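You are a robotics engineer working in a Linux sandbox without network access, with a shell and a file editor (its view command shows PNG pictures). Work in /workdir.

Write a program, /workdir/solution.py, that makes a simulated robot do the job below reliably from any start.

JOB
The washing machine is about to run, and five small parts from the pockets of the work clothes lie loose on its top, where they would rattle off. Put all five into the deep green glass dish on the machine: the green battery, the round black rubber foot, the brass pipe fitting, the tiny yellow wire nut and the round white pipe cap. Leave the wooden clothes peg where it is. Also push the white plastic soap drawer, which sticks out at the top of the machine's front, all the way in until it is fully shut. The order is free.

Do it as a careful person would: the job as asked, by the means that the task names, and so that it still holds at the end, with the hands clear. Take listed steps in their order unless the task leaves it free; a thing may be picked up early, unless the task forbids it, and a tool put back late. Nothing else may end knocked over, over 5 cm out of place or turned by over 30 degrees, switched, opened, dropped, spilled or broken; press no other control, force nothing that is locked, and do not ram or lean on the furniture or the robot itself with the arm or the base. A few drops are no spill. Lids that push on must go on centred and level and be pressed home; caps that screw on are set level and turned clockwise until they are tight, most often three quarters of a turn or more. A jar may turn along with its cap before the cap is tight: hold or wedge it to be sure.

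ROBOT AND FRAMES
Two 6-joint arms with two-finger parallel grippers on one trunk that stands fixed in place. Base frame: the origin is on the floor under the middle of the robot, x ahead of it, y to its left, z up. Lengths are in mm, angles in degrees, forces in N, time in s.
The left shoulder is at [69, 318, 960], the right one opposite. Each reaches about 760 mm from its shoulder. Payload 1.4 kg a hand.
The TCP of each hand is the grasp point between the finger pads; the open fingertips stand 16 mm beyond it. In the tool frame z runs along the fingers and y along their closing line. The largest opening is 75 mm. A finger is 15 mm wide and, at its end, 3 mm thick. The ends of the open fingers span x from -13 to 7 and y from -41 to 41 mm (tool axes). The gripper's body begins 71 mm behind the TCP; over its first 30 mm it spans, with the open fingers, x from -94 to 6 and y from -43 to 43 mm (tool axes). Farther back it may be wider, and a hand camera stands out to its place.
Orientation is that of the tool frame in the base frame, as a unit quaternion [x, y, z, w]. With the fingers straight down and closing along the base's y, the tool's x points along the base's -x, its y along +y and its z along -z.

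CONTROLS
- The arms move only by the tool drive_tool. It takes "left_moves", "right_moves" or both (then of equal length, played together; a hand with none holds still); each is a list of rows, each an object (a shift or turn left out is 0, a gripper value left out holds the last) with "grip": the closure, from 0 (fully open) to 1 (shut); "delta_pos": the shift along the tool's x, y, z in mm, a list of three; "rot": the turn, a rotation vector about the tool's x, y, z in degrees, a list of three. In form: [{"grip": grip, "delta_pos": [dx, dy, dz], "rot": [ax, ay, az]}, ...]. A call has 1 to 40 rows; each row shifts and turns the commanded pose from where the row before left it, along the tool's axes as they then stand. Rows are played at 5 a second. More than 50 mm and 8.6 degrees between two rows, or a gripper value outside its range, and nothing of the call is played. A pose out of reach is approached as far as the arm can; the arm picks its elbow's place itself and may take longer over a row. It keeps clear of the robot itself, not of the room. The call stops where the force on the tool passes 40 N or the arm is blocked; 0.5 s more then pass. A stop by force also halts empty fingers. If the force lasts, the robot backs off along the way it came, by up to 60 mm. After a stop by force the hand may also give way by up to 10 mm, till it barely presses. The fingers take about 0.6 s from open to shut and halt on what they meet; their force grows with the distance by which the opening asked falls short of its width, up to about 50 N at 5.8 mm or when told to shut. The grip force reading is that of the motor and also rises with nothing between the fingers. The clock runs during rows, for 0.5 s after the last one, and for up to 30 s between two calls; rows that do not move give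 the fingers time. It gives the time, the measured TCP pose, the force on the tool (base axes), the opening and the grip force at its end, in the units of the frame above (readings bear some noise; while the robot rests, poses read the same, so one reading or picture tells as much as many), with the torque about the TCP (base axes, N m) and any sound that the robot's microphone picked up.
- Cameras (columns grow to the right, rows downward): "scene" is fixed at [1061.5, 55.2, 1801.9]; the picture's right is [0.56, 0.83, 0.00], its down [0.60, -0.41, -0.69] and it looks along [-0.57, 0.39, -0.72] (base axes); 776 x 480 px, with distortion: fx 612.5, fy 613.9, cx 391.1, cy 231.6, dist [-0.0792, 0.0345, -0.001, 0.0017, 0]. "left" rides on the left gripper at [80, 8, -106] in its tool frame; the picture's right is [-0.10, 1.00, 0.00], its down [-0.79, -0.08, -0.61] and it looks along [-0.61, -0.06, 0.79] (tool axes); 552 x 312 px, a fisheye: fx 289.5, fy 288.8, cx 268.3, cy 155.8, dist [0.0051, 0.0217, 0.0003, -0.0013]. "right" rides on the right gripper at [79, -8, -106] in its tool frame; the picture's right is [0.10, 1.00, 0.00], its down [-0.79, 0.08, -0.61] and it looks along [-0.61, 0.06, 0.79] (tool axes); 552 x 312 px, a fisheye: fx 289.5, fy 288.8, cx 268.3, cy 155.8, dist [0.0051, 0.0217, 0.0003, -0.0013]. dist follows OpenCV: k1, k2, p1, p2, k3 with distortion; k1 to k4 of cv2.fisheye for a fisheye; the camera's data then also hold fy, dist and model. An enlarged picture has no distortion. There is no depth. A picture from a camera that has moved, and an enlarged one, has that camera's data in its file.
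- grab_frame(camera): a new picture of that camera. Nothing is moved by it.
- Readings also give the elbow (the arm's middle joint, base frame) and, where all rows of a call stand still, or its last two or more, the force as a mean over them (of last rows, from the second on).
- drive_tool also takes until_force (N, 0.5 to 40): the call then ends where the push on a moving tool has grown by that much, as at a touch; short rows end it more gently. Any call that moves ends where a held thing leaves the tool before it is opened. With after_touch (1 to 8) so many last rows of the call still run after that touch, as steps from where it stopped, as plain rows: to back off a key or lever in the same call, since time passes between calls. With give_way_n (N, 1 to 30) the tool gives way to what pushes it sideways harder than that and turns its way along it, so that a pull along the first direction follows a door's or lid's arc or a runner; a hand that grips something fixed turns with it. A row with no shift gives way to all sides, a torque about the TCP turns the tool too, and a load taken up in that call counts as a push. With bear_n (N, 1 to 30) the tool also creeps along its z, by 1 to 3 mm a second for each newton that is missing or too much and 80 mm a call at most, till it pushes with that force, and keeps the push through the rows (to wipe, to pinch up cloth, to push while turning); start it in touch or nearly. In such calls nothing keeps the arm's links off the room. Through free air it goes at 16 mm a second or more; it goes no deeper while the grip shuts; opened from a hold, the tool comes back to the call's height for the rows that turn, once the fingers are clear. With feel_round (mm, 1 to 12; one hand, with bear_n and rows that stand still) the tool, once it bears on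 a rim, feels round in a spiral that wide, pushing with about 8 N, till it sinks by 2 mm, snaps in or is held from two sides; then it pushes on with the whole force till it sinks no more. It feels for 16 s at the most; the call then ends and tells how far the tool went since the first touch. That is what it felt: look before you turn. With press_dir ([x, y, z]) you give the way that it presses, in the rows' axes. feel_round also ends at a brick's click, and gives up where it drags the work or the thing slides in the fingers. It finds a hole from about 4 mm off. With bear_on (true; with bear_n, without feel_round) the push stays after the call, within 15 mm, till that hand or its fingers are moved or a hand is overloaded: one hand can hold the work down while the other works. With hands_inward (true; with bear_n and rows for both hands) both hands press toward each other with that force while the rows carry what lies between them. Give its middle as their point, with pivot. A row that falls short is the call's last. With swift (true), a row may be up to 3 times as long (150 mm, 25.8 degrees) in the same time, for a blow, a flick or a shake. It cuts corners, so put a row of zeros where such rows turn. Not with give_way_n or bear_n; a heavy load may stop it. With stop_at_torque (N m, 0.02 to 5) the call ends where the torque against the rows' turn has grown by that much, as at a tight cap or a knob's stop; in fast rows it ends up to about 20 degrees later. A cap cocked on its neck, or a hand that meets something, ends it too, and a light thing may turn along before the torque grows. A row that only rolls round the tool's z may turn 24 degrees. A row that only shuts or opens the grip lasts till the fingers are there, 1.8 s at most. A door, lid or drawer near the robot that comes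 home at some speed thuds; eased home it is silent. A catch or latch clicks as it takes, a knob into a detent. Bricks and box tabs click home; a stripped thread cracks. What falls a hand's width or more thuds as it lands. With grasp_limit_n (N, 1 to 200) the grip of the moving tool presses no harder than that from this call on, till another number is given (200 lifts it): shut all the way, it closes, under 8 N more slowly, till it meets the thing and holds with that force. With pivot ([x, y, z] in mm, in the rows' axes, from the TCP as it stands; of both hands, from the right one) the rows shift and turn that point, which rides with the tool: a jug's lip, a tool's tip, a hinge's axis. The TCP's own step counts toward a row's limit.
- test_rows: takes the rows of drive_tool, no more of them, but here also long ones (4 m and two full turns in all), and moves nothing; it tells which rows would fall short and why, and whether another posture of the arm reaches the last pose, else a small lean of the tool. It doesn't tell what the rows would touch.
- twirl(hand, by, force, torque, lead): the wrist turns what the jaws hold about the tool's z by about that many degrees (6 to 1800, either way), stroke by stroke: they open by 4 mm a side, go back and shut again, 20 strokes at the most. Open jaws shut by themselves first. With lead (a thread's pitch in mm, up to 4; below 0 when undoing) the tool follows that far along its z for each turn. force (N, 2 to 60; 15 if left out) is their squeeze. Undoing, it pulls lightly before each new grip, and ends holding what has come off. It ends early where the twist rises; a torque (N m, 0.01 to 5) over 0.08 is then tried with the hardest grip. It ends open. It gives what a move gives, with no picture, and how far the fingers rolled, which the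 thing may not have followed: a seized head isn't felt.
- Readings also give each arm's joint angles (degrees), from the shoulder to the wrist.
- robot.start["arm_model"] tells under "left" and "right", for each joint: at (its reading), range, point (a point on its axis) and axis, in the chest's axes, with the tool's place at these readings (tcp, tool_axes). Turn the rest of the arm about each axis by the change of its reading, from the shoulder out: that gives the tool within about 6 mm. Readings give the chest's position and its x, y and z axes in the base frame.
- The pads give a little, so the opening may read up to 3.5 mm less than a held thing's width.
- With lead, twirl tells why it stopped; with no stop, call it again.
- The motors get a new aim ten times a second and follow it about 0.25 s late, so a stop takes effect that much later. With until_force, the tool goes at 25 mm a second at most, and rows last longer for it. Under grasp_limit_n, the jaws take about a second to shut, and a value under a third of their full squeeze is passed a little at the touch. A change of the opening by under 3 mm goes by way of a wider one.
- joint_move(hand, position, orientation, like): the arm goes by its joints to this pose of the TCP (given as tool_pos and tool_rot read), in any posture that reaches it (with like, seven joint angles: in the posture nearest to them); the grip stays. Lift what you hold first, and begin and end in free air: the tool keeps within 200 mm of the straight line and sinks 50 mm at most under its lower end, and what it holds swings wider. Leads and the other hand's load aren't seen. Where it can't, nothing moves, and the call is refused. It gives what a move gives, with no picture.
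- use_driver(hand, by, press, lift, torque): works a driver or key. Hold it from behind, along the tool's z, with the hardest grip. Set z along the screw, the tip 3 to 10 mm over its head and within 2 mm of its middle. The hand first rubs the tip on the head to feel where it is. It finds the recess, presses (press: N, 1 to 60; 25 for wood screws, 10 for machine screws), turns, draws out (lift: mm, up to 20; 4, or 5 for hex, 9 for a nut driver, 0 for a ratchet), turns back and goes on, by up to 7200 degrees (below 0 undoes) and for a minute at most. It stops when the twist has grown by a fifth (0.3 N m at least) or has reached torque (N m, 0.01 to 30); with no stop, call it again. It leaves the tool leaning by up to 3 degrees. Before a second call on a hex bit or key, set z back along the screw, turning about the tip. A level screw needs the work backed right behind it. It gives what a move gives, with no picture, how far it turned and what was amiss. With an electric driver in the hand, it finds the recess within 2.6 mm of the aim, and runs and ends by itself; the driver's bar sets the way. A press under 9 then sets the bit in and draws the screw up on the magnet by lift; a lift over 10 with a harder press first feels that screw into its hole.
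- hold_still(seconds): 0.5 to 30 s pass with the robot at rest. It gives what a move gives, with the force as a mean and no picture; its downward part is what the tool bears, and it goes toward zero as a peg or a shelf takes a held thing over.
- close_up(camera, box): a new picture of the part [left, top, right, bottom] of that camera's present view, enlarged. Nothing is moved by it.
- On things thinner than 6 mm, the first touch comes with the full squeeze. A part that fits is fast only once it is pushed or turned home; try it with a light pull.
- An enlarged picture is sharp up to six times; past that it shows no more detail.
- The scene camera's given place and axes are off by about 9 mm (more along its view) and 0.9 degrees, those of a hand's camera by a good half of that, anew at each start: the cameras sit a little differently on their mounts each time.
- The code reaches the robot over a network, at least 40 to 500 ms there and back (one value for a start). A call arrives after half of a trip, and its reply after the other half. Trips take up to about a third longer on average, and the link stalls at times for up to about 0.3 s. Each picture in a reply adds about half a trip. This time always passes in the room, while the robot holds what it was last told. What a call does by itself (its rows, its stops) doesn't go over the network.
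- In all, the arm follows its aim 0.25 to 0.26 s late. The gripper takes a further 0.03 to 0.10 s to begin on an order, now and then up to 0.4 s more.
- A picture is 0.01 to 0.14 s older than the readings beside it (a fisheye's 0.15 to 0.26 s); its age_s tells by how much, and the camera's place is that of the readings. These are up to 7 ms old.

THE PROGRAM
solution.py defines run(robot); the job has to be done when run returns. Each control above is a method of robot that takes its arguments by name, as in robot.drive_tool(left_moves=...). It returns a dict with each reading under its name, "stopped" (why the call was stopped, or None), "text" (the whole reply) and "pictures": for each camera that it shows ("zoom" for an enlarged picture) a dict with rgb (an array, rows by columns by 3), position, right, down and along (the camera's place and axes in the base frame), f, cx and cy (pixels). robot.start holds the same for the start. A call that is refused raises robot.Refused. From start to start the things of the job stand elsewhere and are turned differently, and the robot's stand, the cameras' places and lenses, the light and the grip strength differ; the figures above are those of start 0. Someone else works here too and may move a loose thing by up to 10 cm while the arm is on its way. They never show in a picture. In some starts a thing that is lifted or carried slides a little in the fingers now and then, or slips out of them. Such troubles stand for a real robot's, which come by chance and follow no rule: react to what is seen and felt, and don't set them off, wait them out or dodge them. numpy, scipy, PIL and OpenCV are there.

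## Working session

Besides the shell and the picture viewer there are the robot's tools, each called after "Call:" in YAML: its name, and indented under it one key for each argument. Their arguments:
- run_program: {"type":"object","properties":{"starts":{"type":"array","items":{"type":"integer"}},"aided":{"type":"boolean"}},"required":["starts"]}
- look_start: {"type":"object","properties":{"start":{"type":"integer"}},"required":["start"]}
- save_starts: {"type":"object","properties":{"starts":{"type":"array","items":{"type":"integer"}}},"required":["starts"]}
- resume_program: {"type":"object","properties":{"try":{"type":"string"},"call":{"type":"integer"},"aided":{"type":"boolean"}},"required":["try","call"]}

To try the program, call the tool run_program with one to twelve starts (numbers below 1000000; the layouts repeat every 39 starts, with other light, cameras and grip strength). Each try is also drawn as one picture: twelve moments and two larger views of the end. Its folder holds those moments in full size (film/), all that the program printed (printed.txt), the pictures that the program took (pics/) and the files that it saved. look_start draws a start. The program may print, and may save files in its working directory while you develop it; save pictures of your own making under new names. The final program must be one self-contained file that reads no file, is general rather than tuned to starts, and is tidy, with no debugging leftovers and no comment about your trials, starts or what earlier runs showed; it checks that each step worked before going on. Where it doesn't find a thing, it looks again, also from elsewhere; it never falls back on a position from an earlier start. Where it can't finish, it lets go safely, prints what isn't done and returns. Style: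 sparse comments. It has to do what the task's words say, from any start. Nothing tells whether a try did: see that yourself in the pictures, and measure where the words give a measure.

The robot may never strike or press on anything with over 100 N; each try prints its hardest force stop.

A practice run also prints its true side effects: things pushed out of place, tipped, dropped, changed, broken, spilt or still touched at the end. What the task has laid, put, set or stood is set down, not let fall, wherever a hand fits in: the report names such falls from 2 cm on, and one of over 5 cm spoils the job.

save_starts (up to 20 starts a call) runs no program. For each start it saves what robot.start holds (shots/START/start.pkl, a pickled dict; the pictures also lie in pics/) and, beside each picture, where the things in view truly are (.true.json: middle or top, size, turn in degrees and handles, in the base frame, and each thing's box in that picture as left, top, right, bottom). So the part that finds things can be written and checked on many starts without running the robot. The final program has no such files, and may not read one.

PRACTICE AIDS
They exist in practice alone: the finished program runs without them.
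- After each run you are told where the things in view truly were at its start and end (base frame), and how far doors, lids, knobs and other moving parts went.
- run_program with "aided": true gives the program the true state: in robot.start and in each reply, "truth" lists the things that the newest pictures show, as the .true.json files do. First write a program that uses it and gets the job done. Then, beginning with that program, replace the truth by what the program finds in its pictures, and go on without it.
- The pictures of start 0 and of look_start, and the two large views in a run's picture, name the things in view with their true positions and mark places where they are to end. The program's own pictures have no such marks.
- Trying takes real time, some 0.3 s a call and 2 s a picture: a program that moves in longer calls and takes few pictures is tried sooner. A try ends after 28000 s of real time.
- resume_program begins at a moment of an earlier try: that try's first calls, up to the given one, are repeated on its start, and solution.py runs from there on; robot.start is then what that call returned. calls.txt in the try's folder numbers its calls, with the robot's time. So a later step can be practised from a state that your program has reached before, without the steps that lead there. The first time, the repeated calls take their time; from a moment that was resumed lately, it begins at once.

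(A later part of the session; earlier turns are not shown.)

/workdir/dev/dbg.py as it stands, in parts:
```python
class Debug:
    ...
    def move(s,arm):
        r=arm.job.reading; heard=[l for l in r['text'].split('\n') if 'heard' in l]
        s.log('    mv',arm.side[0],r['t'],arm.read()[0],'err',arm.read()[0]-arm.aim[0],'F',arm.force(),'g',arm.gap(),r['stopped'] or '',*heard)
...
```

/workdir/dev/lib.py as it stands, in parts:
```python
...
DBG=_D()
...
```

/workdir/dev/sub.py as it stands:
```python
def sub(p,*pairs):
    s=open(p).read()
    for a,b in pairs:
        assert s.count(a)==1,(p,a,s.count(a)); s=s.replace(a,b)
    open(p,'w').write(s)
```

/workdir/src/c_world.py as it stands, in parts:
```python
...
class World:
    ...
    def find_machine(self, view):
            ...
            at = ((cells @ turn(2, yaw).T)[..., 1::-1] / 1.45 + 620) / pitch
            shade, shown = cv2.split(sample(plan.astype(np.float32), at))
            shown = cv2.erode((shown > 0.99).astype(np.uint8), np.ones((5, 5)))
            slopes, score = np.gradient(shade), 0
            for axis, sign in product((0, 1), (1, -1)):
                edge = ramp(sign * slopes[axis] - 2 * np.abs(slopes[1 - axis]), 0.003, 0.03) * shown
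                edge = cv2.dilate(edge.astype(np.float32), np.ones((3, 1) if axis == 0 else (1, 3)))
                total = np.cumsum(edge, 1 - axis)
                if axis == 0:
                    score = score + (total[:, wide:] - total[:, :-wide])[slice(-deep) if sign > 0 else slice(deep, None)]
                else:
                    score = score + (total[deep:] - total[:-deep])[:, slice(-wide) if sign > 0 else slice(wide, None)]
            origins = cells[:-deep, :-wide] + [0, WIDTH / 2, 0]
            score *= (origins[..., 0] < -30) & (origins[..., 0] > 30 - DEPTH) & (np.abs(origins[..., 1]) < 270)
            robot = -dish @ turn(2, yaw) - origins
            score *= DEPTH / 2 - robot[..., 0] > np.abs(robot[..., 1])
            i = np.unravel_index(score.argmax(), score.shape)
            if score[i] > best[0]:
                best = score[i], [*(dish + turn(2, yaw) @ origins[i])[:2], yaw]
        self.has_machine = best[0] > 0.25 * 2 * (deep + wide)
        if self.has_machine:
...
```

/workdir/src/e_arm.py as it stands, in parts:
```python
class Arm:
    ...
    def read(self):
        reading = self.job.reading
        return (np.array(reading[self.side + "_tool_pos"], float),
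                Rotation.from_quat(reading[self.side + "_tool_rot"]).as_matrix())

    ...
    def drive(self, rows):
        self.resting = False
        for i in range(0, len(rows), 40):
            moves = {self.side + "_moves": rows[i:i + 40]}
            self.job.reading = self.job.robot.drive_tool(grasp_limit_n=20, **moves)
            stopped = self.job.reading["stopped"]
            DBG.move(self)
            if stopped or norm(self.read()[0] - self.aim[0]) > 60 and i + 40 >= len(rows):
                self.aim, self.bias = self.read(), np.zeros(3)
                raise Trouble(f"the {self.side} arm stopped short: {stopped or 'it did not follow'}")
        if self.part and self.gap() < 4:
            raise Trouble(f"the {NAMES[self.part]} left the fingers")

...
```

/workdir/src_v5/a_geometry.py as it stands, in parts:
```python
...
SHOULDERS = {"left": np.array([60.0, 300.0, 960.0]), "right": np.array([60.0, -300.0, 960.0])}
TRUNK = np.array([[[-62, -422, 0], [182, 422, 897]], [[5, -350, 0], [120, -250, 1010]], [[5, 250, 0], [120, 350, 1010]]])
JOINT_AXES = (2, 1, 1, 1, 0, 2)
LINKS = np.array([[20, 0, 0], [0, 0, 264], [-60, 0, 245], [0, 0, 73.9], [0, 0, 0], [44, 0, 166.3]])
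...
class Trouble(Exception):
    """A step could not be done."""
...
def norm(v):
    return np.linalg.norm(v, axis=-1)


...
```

Call:
resume_program:
  try: "019_start73"
  call: 40
  aided: true

```text
start 73: the program crashed; ended at 105 s after 6 calls; force stops 0; side effects: none; picture: runs/020_start73/film.png
truly, at the start (base frame, mm): small battery middle [409.0, -705.0, 857.0], turned 17.0 degrees; glass dish middle [614.0, -643.0, 893.0], turned 8.0 degrees; chair foot middle [368.0, -590.0, 863.0], turned -128.0 degrees; brass nipple middle [647.0, -504.0, 868.0], turned -160.0 degrees; wire nut middle [671.0, -537.0, 861.0], turned -26.0 degrees; pipe cap middle [569.0, -431.0, 861.0], turned 45.0 degrees; washing machine soap drawer middle [447.0, -326.0, 770.0], slid to 100.0 (shut 0.0, open 200.0); washing machine power button middle [222.0, -575.0, 760.0], slid to -0.0 (shut 0.0, open 2.0); washing machine start button middle [148.0, -650.0, 760.0], slid to -0.0 (shut 0.0, open 2.0); washing machine program dial middle [326.0, -460.0, 776.0], turned to -0.0 degrees (shut 0.0, open 315.0); clothes peg middle [548.0, -831.0, 855.0], turned -45.0 degrees
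truly, at the end (base frame, mm): small battery middle [409.0, -705.0, 857.0], turned 17.0 degrees; glass dish middle [614.0, -643.0, 893.0], turned 8.0 degrees; chair foot middle [368.0, -590.0, 863.0], turned -128.0 degrees; brass nipple middle [647.0, -504.0, 868.0], turned -160.0 degrees; wire nut middle [671.0, -537.0, 861.0], turned -26.0 degrees; pipe cap middle [515.0, -431.0, 861.0], turned 45.0 degrees; washing machine soap drawer middle [518.0, -397.0, 770.0], slid to -0.0 (shut 0.0, open 200.0); washing machine program dial middle [326.0, -460.0, 776.0], turned to -0.0 degrees (shut 0.0, open 315.0); washing machine power button middle [222.0, -575.0, 760.0], slid to -0.0 (shut 0.0, open 2.0)
truly, parts that move: washing machine soap drawer slides from 0 (shut) to 200 (open) mm: 100 at the start, -0 to 100 on the way, -0 at the end; washing machine power button slides from 0 (shut) to 2 (open) mm: -0 at the start, -0 to -0 on the way, -0 at the end; washing machine start button slides from 0 (shut) to 2 (open) mm: -0 at the start, -0 to -0 on the way, -0 at the end; washing machine program dial turns from 0 (shut) to 315 (open) degrees: -0 at the start, -0 to -0 on the way, -0 at the end; washing machine door turns from 0 (shut) to 130 (open) degrees: 0 at the start, 0 to 0 on the way, 0 at the end
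[ 568.7 -435.9  876.9]
96.4 [571.3, -436.0, 876.9] [178.6  27.8 164.7] 29.5 None
97.7 [513.5, -439.0, 876.4] [178.5  29.2 164.6] 29.4 None
t: 97.7
left_tool_pos: [196.1, 414.8, 1060.4]
left_tool_rot: [-0.331, 0.907, 0.09, 0.243]
left_force: [-0.3, 0.1, -0.1]
left_ft_torque: [0.05, -0.01, 0.0]
left_grip_width: 75.3
left_grip_force: 0.0
left_joint angles: [-40.1, -34.5, 0.0, 111.7, 72.8, 90.1, -0.1]
left_elbow: [-36.9, 217.2, 1177.8]
right_tool_pos: [513.5, -439.0, 876.4]
right_tool_rot: [0.126, 0.959, -0.021, 0.251]
right_force: [7.9, -1.8, 2.4]
right_ft_torque: [0.0, 0.05, -0.03]
right_grip_width: 29.4
right_grip_force: 4.8
right_j
99.7 [501.7, -436.8, 1025.8] [178.5  27.7 164.5] 30.1 None
t: 99.7
left_tool_pos: [196.1, 414.8, 1060.3]
left_tool_rot: [-0.331, 0.908, 0.089, 0.243]
left_force: [0.2, 0.6, 0.9]
left_ft_torque: [0.01, -0.01, 0.02]
left_grip_width: 75.3
left_grip_force: 0.1
left_joint angles: [-40.1, -34.5, 0.0, 111.7, 72.8, 90.1, -0.1]
left_elbow: [-36.9, 217.2, 1177.8]
right_tool_pos: [501.7, -436.8, 1025.8]
right_tool_rot: [0.128, 0.962, -0.02, 0.239]
right_force: [-8.0, 4.2, -5.4]
right_ft_torque: [-0.03, -0.06, -0.01]
right_grip_width: 30.1
right_grip_force: 0.0
rig
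101.0 [501.6, -437.1, 1026.0] [178.5  27.7 164.5] 30.1 None
102.4 [501.6, -437.1, 1026.1] [178.5  27.7 164.5] 30.1 None
105.0 [405.1, -438.4, 1081.9] [178.6  26.6 164.6] 30.1 None
expected [ 401.6 -437.1 1086.1]
experiment only
```

```bash
cd /workdir && cat > solution.py <<'E'
import numpy as np
from scipy.spatial.transform import Rotation
def run(robot):
    def pose(r): return np.array(r['right_tool_pos']),Rotation.from_quat(r['right_tool_rot']).as_matrix()
    def go(rows,**k):
        r=robot.drive_tool(right_moves=rows,**k); print(r['t'],r['right_tool_pos'],Rotation.from_quat(r['right_tool_rot']).as_euler('xyz',degrees=True).round(1),r['right_grip_width'],r['stopped']); return r
    p,R=pose(robot.start)
    d=lambda *v:{'delta_pos':(np.array(v)@R).tolist()}
    go([{'grip':0.4},{},{},d(0,0,5),d(0,0,5),{}])
    go([{'grip':1},{},{},{},{},{},{}],grasp_limit_n=3)
    go([d(0,0,15)]*2+[d(-21,21,0)]*8+[d(0,0,-15)]*2+[{}])
    r=go([d(18,-18,0)]*8)
    print([l for l in r['text'].split('\n') if not l.startswith(('left_','right_','chest'))])
    p,R=pose(r)
    for i in range(2): r=go([{},{},{}])
    r=go([d(0,0,20)]*3+[d(0,-20,0)]*10+[{}])
    print('expected',p+[0,-200,60])
    raise SystemExit('experiment only')
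E
```

```text
(no output)
```

Call:
resume_program:
  try: "019_start73"
  call: 40
  aided: true

```text
start 73: the program crashed; ended at 112 s after 7 calls; force stops 0; side effects: pipe cap is still touched; picture: runs/021_start73/film.png
truly, at the start (base frame, mm): small battery middle [409.0, -705.0, 857.0], turned 17.0 degrees; glass dish middle [614.0, -643.0, 893.0], turned 8.0 degrees; chair foot middle [368.0, -590.0, 863.0], turned -128.0 degrees; brass nipple middle [647.0, -504.0, 868.0], turned -160.0 degrees; wire nut middle [671.0, -537.0, 861.0], turned -26.0 degrees; pipe cap middle [569.0, -431.0, 861.0], turned 45.0 degrees; washing machine soap drawer middle [447.0, -326.0, 770.0], slid to 100.0 (shut 0.0, open 200.0); washing machine power button middle [222.0, -575.0, 760.0], slid to -0.0 (shut 0.0, open 2.0); washing machine start button middle [148.0, -650.0, 760.0], slid to -0.0 (shut 0.0, open 2.0); washing machine program dial middle [326.0, -460.0, 776.0], turned to -0.0 degrees (shut 0.0, open 315.0); clothes peg middle [548.0, -831.0, 855.0], turned -45.0 degrees
truly, at the end (base frame, mm): small battery middle [409.0, -705.0, 857.0], turned 17.0 degrees; glass dish middle [614.0, -643.0, 893.0], turned 8.0 degrees; chair foot middle [368.0, -590.0, 863.0], turned -128.0 degrees; brass nipple middle [647.0, -504.0, 868.0], turned -160.0 degrees; wire nut middle [671.0, -537.0, 861.0], turned -26.0 degrees; pipe cap middle [534.0, -551.0, 907.0], turned 45.0 degrees; washing machine soap drawer middle [518.0, -397.0, 770.0], slid to -0.0 (shut 0.0, open 200.0); washing machine program dial middle [326.0, -460.0, 776.0], turned to -0.0 degrees (shut 0.0, open 315.0); clothes peg middle [548.0, -831.0, 855.0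], turned -45.0 degrees
truly, parts that move: washing machine soap drawer slides from 0 (shut) to 200 (open) mm: 100 at the start, -0 to 100 on the way, -0 at the end; washing machine power button slides from 0 (shut) to 2 (open) mm: -0 at the start, -0 to -0 on the way, -0 at the end; washing machine start button slides from 0 (shut) to 2 (open) mm: -0 at the start, -0 to -0 on the way, -0 at the end; washing machine program dial turns from 0 (shut) to 315 (open) degrees: -0 at the start, -0 to -0 on the way, -0 at the end
96.8 [567.4, -435.9, 881.8] [178.6  26.5 164.7] 45.0 None
99.9 [567.7, -436.3, 882.2] [178.5  26.6 164.8] 29.2 None
103.3 [402.2, -269.0, 891.9] [178.2  27.4 164.8] 29.2 None
105.7 [542.8, -412.9, 889.3] [178.7  27.5 164.7] 29.2 None
['t: 105.7', "right joints allow a turn about the tool's z of: [120.0, -120.0]"]
107.0 [543.1, -413.7, 889.7] [178.7  27.5 164.5] 29.2 None
108.4 [543.1, -413.7, 889.7] [178.7  27.5 164.5] 29.2 None
111.4 [546.6, -570.2, 952.7] [179.2  28.5 164.7] 29.2 None
expected [ 542.8 -612.9  949.3]
experiment only
```

```bash
cd /workdir && tail -3 runs/021_start73/calls.txt; cat > solution.py <<'E'
import numpy as np
from scipy.spatial.transform import Rotation
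def run(robot):
    def pose(r): return np.array(r['right_tool_pos']),Rotation.from_quat(r['right_tool_rot']).as_matrix()
    def go(rows,**k):
        r=robot.drive_tool(right_moves=rows,**k); print(r['t'],r['right_tool_pos'],Rotation.from_quat(r['right_tool_rot']).as_euler('xyz',degrees=True).round(1),r['right_grip_width'],r['right_grip_force'],r['right_force'],r['stopped'],[l for l in r['text'].split('\n') if not l.startswith(('left_','right_','chest','t:','right joints'))]); return r
    p,R=pose(robot.start)
    d=lambda *v:{'delta_pos':(np.array(v)@R).tolist()}
    go([{'grip':0.4},{},{},d(0,0,5),d(0,0,5),{}])
    go([{'grip':1},{},{},{},{},{},{}],grasp_limit_n=3)
    go([d(0,0,15)]*2+[d(-21,21,0)]*8+[d(0,0,-15)]*2+[{}])
    r=go([d(18,-18,0)]*8)
    p,R=pose(r)
    for i in range(2): r=go([{},{},{}])
    r=go([d(0,0,20)]*3+[d(0,-20,0)]*10+[{}])
    print('expected',p+[0,-200,60],list(r))
    p,R=pose(r)
    for i in range(2): r=go([{},{},{}])
    r=go([d(0,0,20)]*3+[d(0,20,0)]*10+[{}])
    print('expected',p+[0,200,60])
    raise SystemExit('experiment only')
E
```

```text
45 107.0 s drive_tool
46 108.4 s drive_tool
47 111.4 s drive_tool
```

Call:
resume_program:
  try: "019_start73"
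  call: 40
  aided: true

```text
start 73: the program crashed; ended at 115 s after 10 calls; force stops 0; side effects: pipe cap is still touched; picture: runs/022_start73/film.png
truly, at the start (base frame, mm): small battery middle [409.0, -705.0, 857.0], turned 17.0 degrees; glass dish middle [614.0, -643.0, 893.0], turned 8.0 degrees; chair foot middle [368.0, -590.0, 863.0], turned -128.0 degrees; brass nipple middle [647.0, -504.0, 868.0], turned -160.0 degrees; wire nut middle [671.0, -537.0, 861.0], turned -26.0 degrees; pipe cap middle [569.0, -431.0, 861.0], turned 45.0 degrees; washing machine soap drawer middle [447.0, -326.0, 770.0], slid to 100.0 (shut 0.0, open 200.0); washing machine power button middle [222.0, -575.0, 760.0], slid to -0.0 (shut 0.0, open 2.0); washing machine start button middle [148.0, -650.0, 760.0], slid to -0.0 (shut 0.0, open 2.0); washing machine program dial middle [326.0, -460.0, 776.0], turned to -0.0 degrees (shut 0.0, open 315.0); clothes peg middle [548.0, -831.0, 855.0], turned -45.0 degrees
truly, at the end (base frame, mm): small battery middle [409.0, -705.0, 857.0], turned 17.0 degrees; glass dish middle [614.0, -643.0, 893.0], turned 8.0 degrees; chair foot middle [368.0, -590.0, 863.0], turned -128.0 degrees; brass nipple middle [647.0, -504.0, 868.0], turned -160.0 degrees; wire nut middle [671.0, -537.0, 861.0], turned -26.0 degrees; pipe cap middle [535.0, -552.0, 912.0], turned 45.0 degrees; washing machine soap drawer middle [518.0, -397.0, 770.0], slid to -0.0 (shut 0.0, open 200.0); washing machine program dial middle [326.0, -460.0, 776.0], turned to -0.0 degrees (shut 0.0, open 315.0); clothes peg middle [548.0, -831.0, 855.0], turned -45.0 degrees
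truly, parts that move: washing machine soap drawer slides from 0 (shut) to 200 (open) mm: 100 at the start, -0 to 100 on the way, -0 at the end; washing machine power button slides from 0 (shut) to 2 (open) mm: -0 at the start, -0 to -0 on the way, -0 at the end; washing machine start button slides from 0 (shut) to 2 (open) mm: -0 at the start, -0 to -0 on the way, -0 at the end; washing machine program dial turns from 0 (shut) to 315 (open) degrees: -0 at the start, -0 to -0 on the way, -0 at the end
96.8 [567.4, -435.9, 881.8] [178.6  26.5 164.7] 45.0 0.0 [-3.0, 1.6, -2.0] None []
99.9 [567.7, -436.3, 882.2] [178.5  26.6 164.8] 29.2 2.1 [2.9, -0.2, 0.0] None []
103.3 [402.2, -269.0, 891.9] [178.2  27.4 164.8] 29.2 3.0 [-0.1, -0.9, 0.6] None []
105.8 [542.9, -413.6, 889.4] [178.7  27.5 164.5] 29.2 2.9 [-10.2, 3.3, -0.8] None []
107.2 [543.3, -413.6, 889.7] [178.7  27.6 164.5] 29.2 2.6 [-6.1, 1.4, -0.9] None []
108.5 [543.3, -413.7, 889.7] [178.7  27.6 164.5] 29.2 2.9 [-5.0, 1.2, -0.9] None []
111.6 [547.1, -570.7, 952.1] [179.2  28.5 164.7] 29.2 2.4 [-4.1, 2.8, 0.1] None ["right hand out of reach, approached as far as the arm can: row 11 (row 11: the arm can't take that pose from this posture; short by 3.0 mm and 0.0 degrees)"]
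expected [ 542.9 -613.6  949.4] ['stopped', 'text', 't', 'left_tool_pos', 'left_tool_rot', 'left_force', 'left_ft_torque', 'left_grip_width', 'left_grip_force', 'left_joint angles', 'left_elbow', 'right_tool_pos', 'right_tool_rot', 'right_force', 'right_ft_torque', 'right_grip_width', 'right_grip_force', 'right_joint angles', 'right_elbow', 'right hand out of reach, approached as far as the arm can', "right joints allow a turn about the tool's z of", 'chest position', 'chest axes', 'truth', 'pictures']
112.9 [540.8, -567.3, 942.2] [178.5  26.1 164.4] 29.2 2.9 [-11.9, 8.2, -3.9] None []
114.3 [540.8, -567.3, 942.1] [178.5  26.1 164.4] 29.2 2.4 [-11.8, 7.7, -3.7] None []
115.3 [534.6, -563.4, 926.2] [177.6  23.  164. ] 29.2 2.3 [-5.6, 3.8, -3.4] None ["right hand out of reach, approached as far as the arm can: row 1 (row 1: the arm can't take that pose from this posture; short by 18.0 mm and 0.0 degrees)"]
expected [ 547.1 -370.7 1012.1]
experiment only
```

View /workdir/runs/021_start73/film.png

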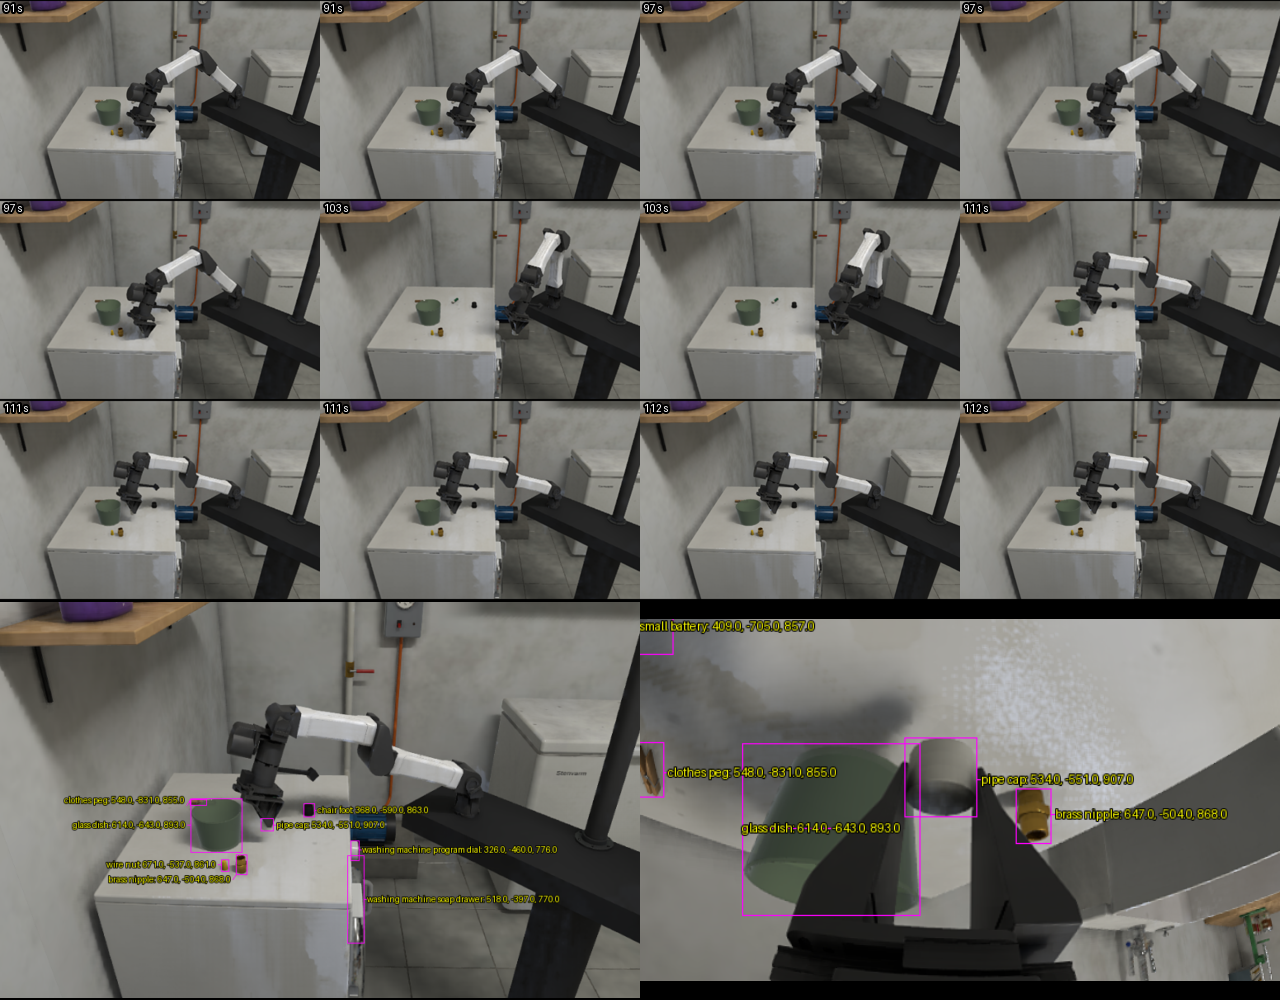

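```bash
cd /workdir && cat > solution.py <<'E'
import numpy as np
from scipy.spatial.transform import Rotation
def run(robot):
    def pose(r): return np.array(r['right_tool_pos']),Rotation.from_quat(r['right_tool_rot']).as_matrix()
    def show(r):
        print(r['t'],r['right_tool_pos'],Rotation.from_quat(r['right_tool_rot']).as_euler('xyz',degrees=True).round(1),r['right_grip_width'],r['right_grip_force'],r['right_force'],r['stopped'],[l for l in r['text'].split('\n') if not l.startswith(('left_','right_','chest','t:','right joints'))]); return r
    def go(rows,**k): return show(robot.drive_tool(right_moves=rows,**k))
    p,R=pose(robot.start)
    d=lambda *v:{'delta_pos':(np.array(v)@R).tolist()}
    go([{'grip':0.4},{},{},d(0,0,5),d(0,0,5),{}])
    go([{'grip':1},{},{},{},{},{},{}],grasp_limit_n=3)
    go([d(0,0,15)]*2+[d(-21,21,0)]*8+[d(0,0,-23)]*2+[{}])
    r=go([d(18,-18,0)]*8)
    p,R=pose(r)
    show(robot.hold_still(seconds=1.5))
    for i in range(1): r=go([{},{},{}])
    r=go([d(0,0,20)]*5+[d(-10,-20,0)]*10+[{}])
    print('expected',p+[-100,-200,100])
    r=show(robot.joint_move(hand='right',position=[400,-400,1000],orientation=r['right_tool_rot'],like=r['right_joint angles']))
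    r=go([d(0,20,0)]*10+[{}])
    raise SystemExit('experiment only')
E
```

```text
(no output)
```

Call:
resume_program:
  try: "019_start73"
  call: 40
  aided: true

```text
start 73: the program crashed; ended at 118 s after 9 calls; force stops 0; side effects: pipe cap on the floor; picture: runs/023_start73/film.png
truly, at the start (base frame, mm): small battery middle [409.0, -705.0, 857.0], turned 17.0 degrees; glass dish middle [614.0, -643.0, 893.0], turned 8.0 degrees; chair foot middle [368.0, -590.0, 863.0], turned -128.0 degrees; brass nipple middle [647.0, -504.0, 868.0], turned -160.0 degrees; wire nut middle [671.0, -537.0, 861.0], turned -26.0 degrees; pipe cap middle [569.0, -431.0, 861.0], turned 45.0 degrees; washing machine soap drawer middle [447.0, -326.0, 770.0], slid to 100.0 (shut 0.0, open 200.0); washing machine power button middle [222.0, -575.0, 760.0], slid to -0.0 (shut 0.0, open 2.0); washing machine start button middle [148.0, -650.0, 760.0], slid to -0.0 (shut 0.0, open 2.0); washing machine program dial middle [326.0, -460.0, 776.0], turned to -0.0 degrees (shut 0.0, open 315.0); clothes peg middle [548.0, -831.0, 855.0], turned -45.0 degrees
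truly, at the end (base frame, mm): small battery middle [409.0, -705.0, 857.0], turned 17.0 degrees; glass dish middle [614.0, -643.0, 893.0], turned 8.0 degrees; chair foot middle [368.0, -590.0, 863.0], turned -128.0 degrees; brass nipple middle [647.0, -504.0, 868.0], turned -160.0 degrees; wire nut middle [671.0, -537.0, 861.0], turned -26.0 degrees; pipe cap middle [233.0, 101.0, 11.0], turned 85.0 degrees; washing machine soap drawer middle [518.0, -397.0, 770.0], slid to -0.0 (shut 0.0, open 200.0); washing machine program dial middle [326.0, -460.0, 776.0], turned to -0.0 degrees (shut 0.0, open 315.0)
truly, parts that move: washing machine soap drawer slides from 0 (shut) to 200 (open) mm: 100 at the start, -0 to 100 on the way, -0 at the end; washing machine power button slides from 0 (shut) to 2 (open) mm: -0 at the start, -0 to -0 on the way, -0 at the end; washing machine start button slides from 0 (shut) to 2 (open) mm: -0 at the start, -0 to -0 on the way, -0 at the end; washing machine program dial turns from 0 (shut) to 315 (open) degrees: -0 at the start, -0 to -0 on the way, -0 at the end
96.8 [567.4, -435.9, 881.8] [178.6  26.5 164.7] 45.0 0.0 [-3.0, 1.6, -2.0] None []
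99.9 [567.7, -436.3, 882.2] [178.5  26.6 164.8] 29.2 2.1 [2.9, -0.2, 0.0] None []
103.3 [402.2, -269.3, 876.2] [178.   27.4 164.7] 29.2 2.5 [-0.1, -0.9, 2.3] None []
106.1 [490.0, -372.5, 873.3] [172.1  13.3 163.4] 18.1 0.0 [3.9, -0.8, 1.0] stopped in row 8 (right hand): the held thing left the tool; the commanded pose is now the measured one ['heard: thud', 'stopped in row 8 (right hand): the held thing left the tool; the commanded pose is now the measured one']
108.3 [495.3, -374.3, 872.1] [172.5  14.7 163.7] 0.4 0.1 [0.0, 0.2, -0.4] None ['heard: thud']
109.7 [495.2, -374.3, 872.1] [172.5  14.7 163.7] 0.4 0.1 [-0.6, 0.3, -0.3] None []
113.7 [394.2, -573.1, 975.3] [173.   15.  163.6] 0.4 0.0 [-4.2, 3.8, -2.0] None []
expected [ 390.  -572.5  973.3]
115.0 [402.4, -399.6, 1000.9] [172.7  15.1 163.9] 0.4 0.0 [1.9, -1.4, 1.8] None []
117.9 [397.3, -200.3, 995.6] [172.7  14.8 163.7] 0.4 0.1 [-3.4, -1.3, -1.3] None []
experiment only
```

```bash
cd /workdir && python - <<'E'
exec(open('dev/sub.py').read())
sub('src/e_arm.py',
('''            moves = {self.side + "_moves": rows[i:i + 40]}
            self.job.reading = self.job.robot.drive_tool(grasp_limit_n=20, **moves)
            stopped = self.job.reading["stopped"]
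            DBG.move(self)
            if stopped or norm(self.read()[0] - self.aim[0]) > 60 and i + 40 >= len(rows):
                self.aim, self.bias = self.read(), np.zeros(3)
                raise Trouble(f"the {self.side} arm stopped short: {stopped or 'it did not follow'}")
''','''            moves = {self.side + "_moves": rows[i:i + 40]}
            reply = self.job.reading = self.job.robot.drive_tool(grasp_limit_n=20, **moves)
            DBG.move(self)
            astray = i + 40 >= len(rows) and norm(self.read()[0] - self.aim[0]) > 60
            if reply["stopped"] or astray or "out of reach" in reply["text"]:
                self.aim, self.bias = self.read(), np.zeros(3)
                raise Trouble(f"the {self.side} arm stopped short: {reply['stopped'] or 'it could not follow'}")
'''))
sub('src/a_geometry.py',
('''TRUNK = np.array([[[-62, -422, 0], [182, 422, 897]], [[5, -350, 0], [120, -250, 1010]], [[5, 250, 0], [120, 350, 1010]]])''',
'''TRUNK = np.array([[[-62, -422, 0], [182, 422, 897]],
                  [[5, -350, 0], [120, -250, 1010]], [[5, 250, 0], [120, 350, 1010]]])'''))
sub('src/c_world.py',
('''                if axis == 0:
                    score = score + (total[:, wide:] - total[:, :-wide])[slice(-deep) if sign > 0 else slice(deep, None)]
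                else:
                    score = score + (total[deep:] - total[:-deep])[:, slice(-wide) if sign > 0 else slice(wide, None)]
''','''                if axis == 0:
                    score += (total[:, wide:] - total[:, :-wide])[slice(-deep) if sign > 0 else slice(deep, None)]
                else:
                    score += (total[deep:] - total[:-deep])[:, slice(-wide) if sign > 0 else slice(wide, None)]
'''))
E
python dev/build.py; timeout 300 python dev/t9.py 26 36 14 31; python -c "
print([(s,s%39) for s in (109,110,112,74,76,104,111,64,58,59,114,55)])"
```

```text
1371 lines
26 6s push l0.6 t70 l0; nut r17.9 t56 l-30 z875 [63, 69, 70, 71, 66] 86.8 t72 l0
36 6s push l0.6 t70 l0; battery r7.6 t52 l0 z866 [76, 78, 78, 77, 75] 102.1 t84 l0
14 5s push l0.6 t70 l0 [80, 70, 75, 79, 75] 102.5 t84 l0
31 7s push l0.6 t70 l0 [71, 68, 65, 69, 71] 95.7 t72 l0
[(109, 31), (110, 32), (112, 34), (74, 35), (76, 37), (104, 26), (111, 33), (64, 25), (58, 19), (59, 20), (114, 36), (55, 16)]
```

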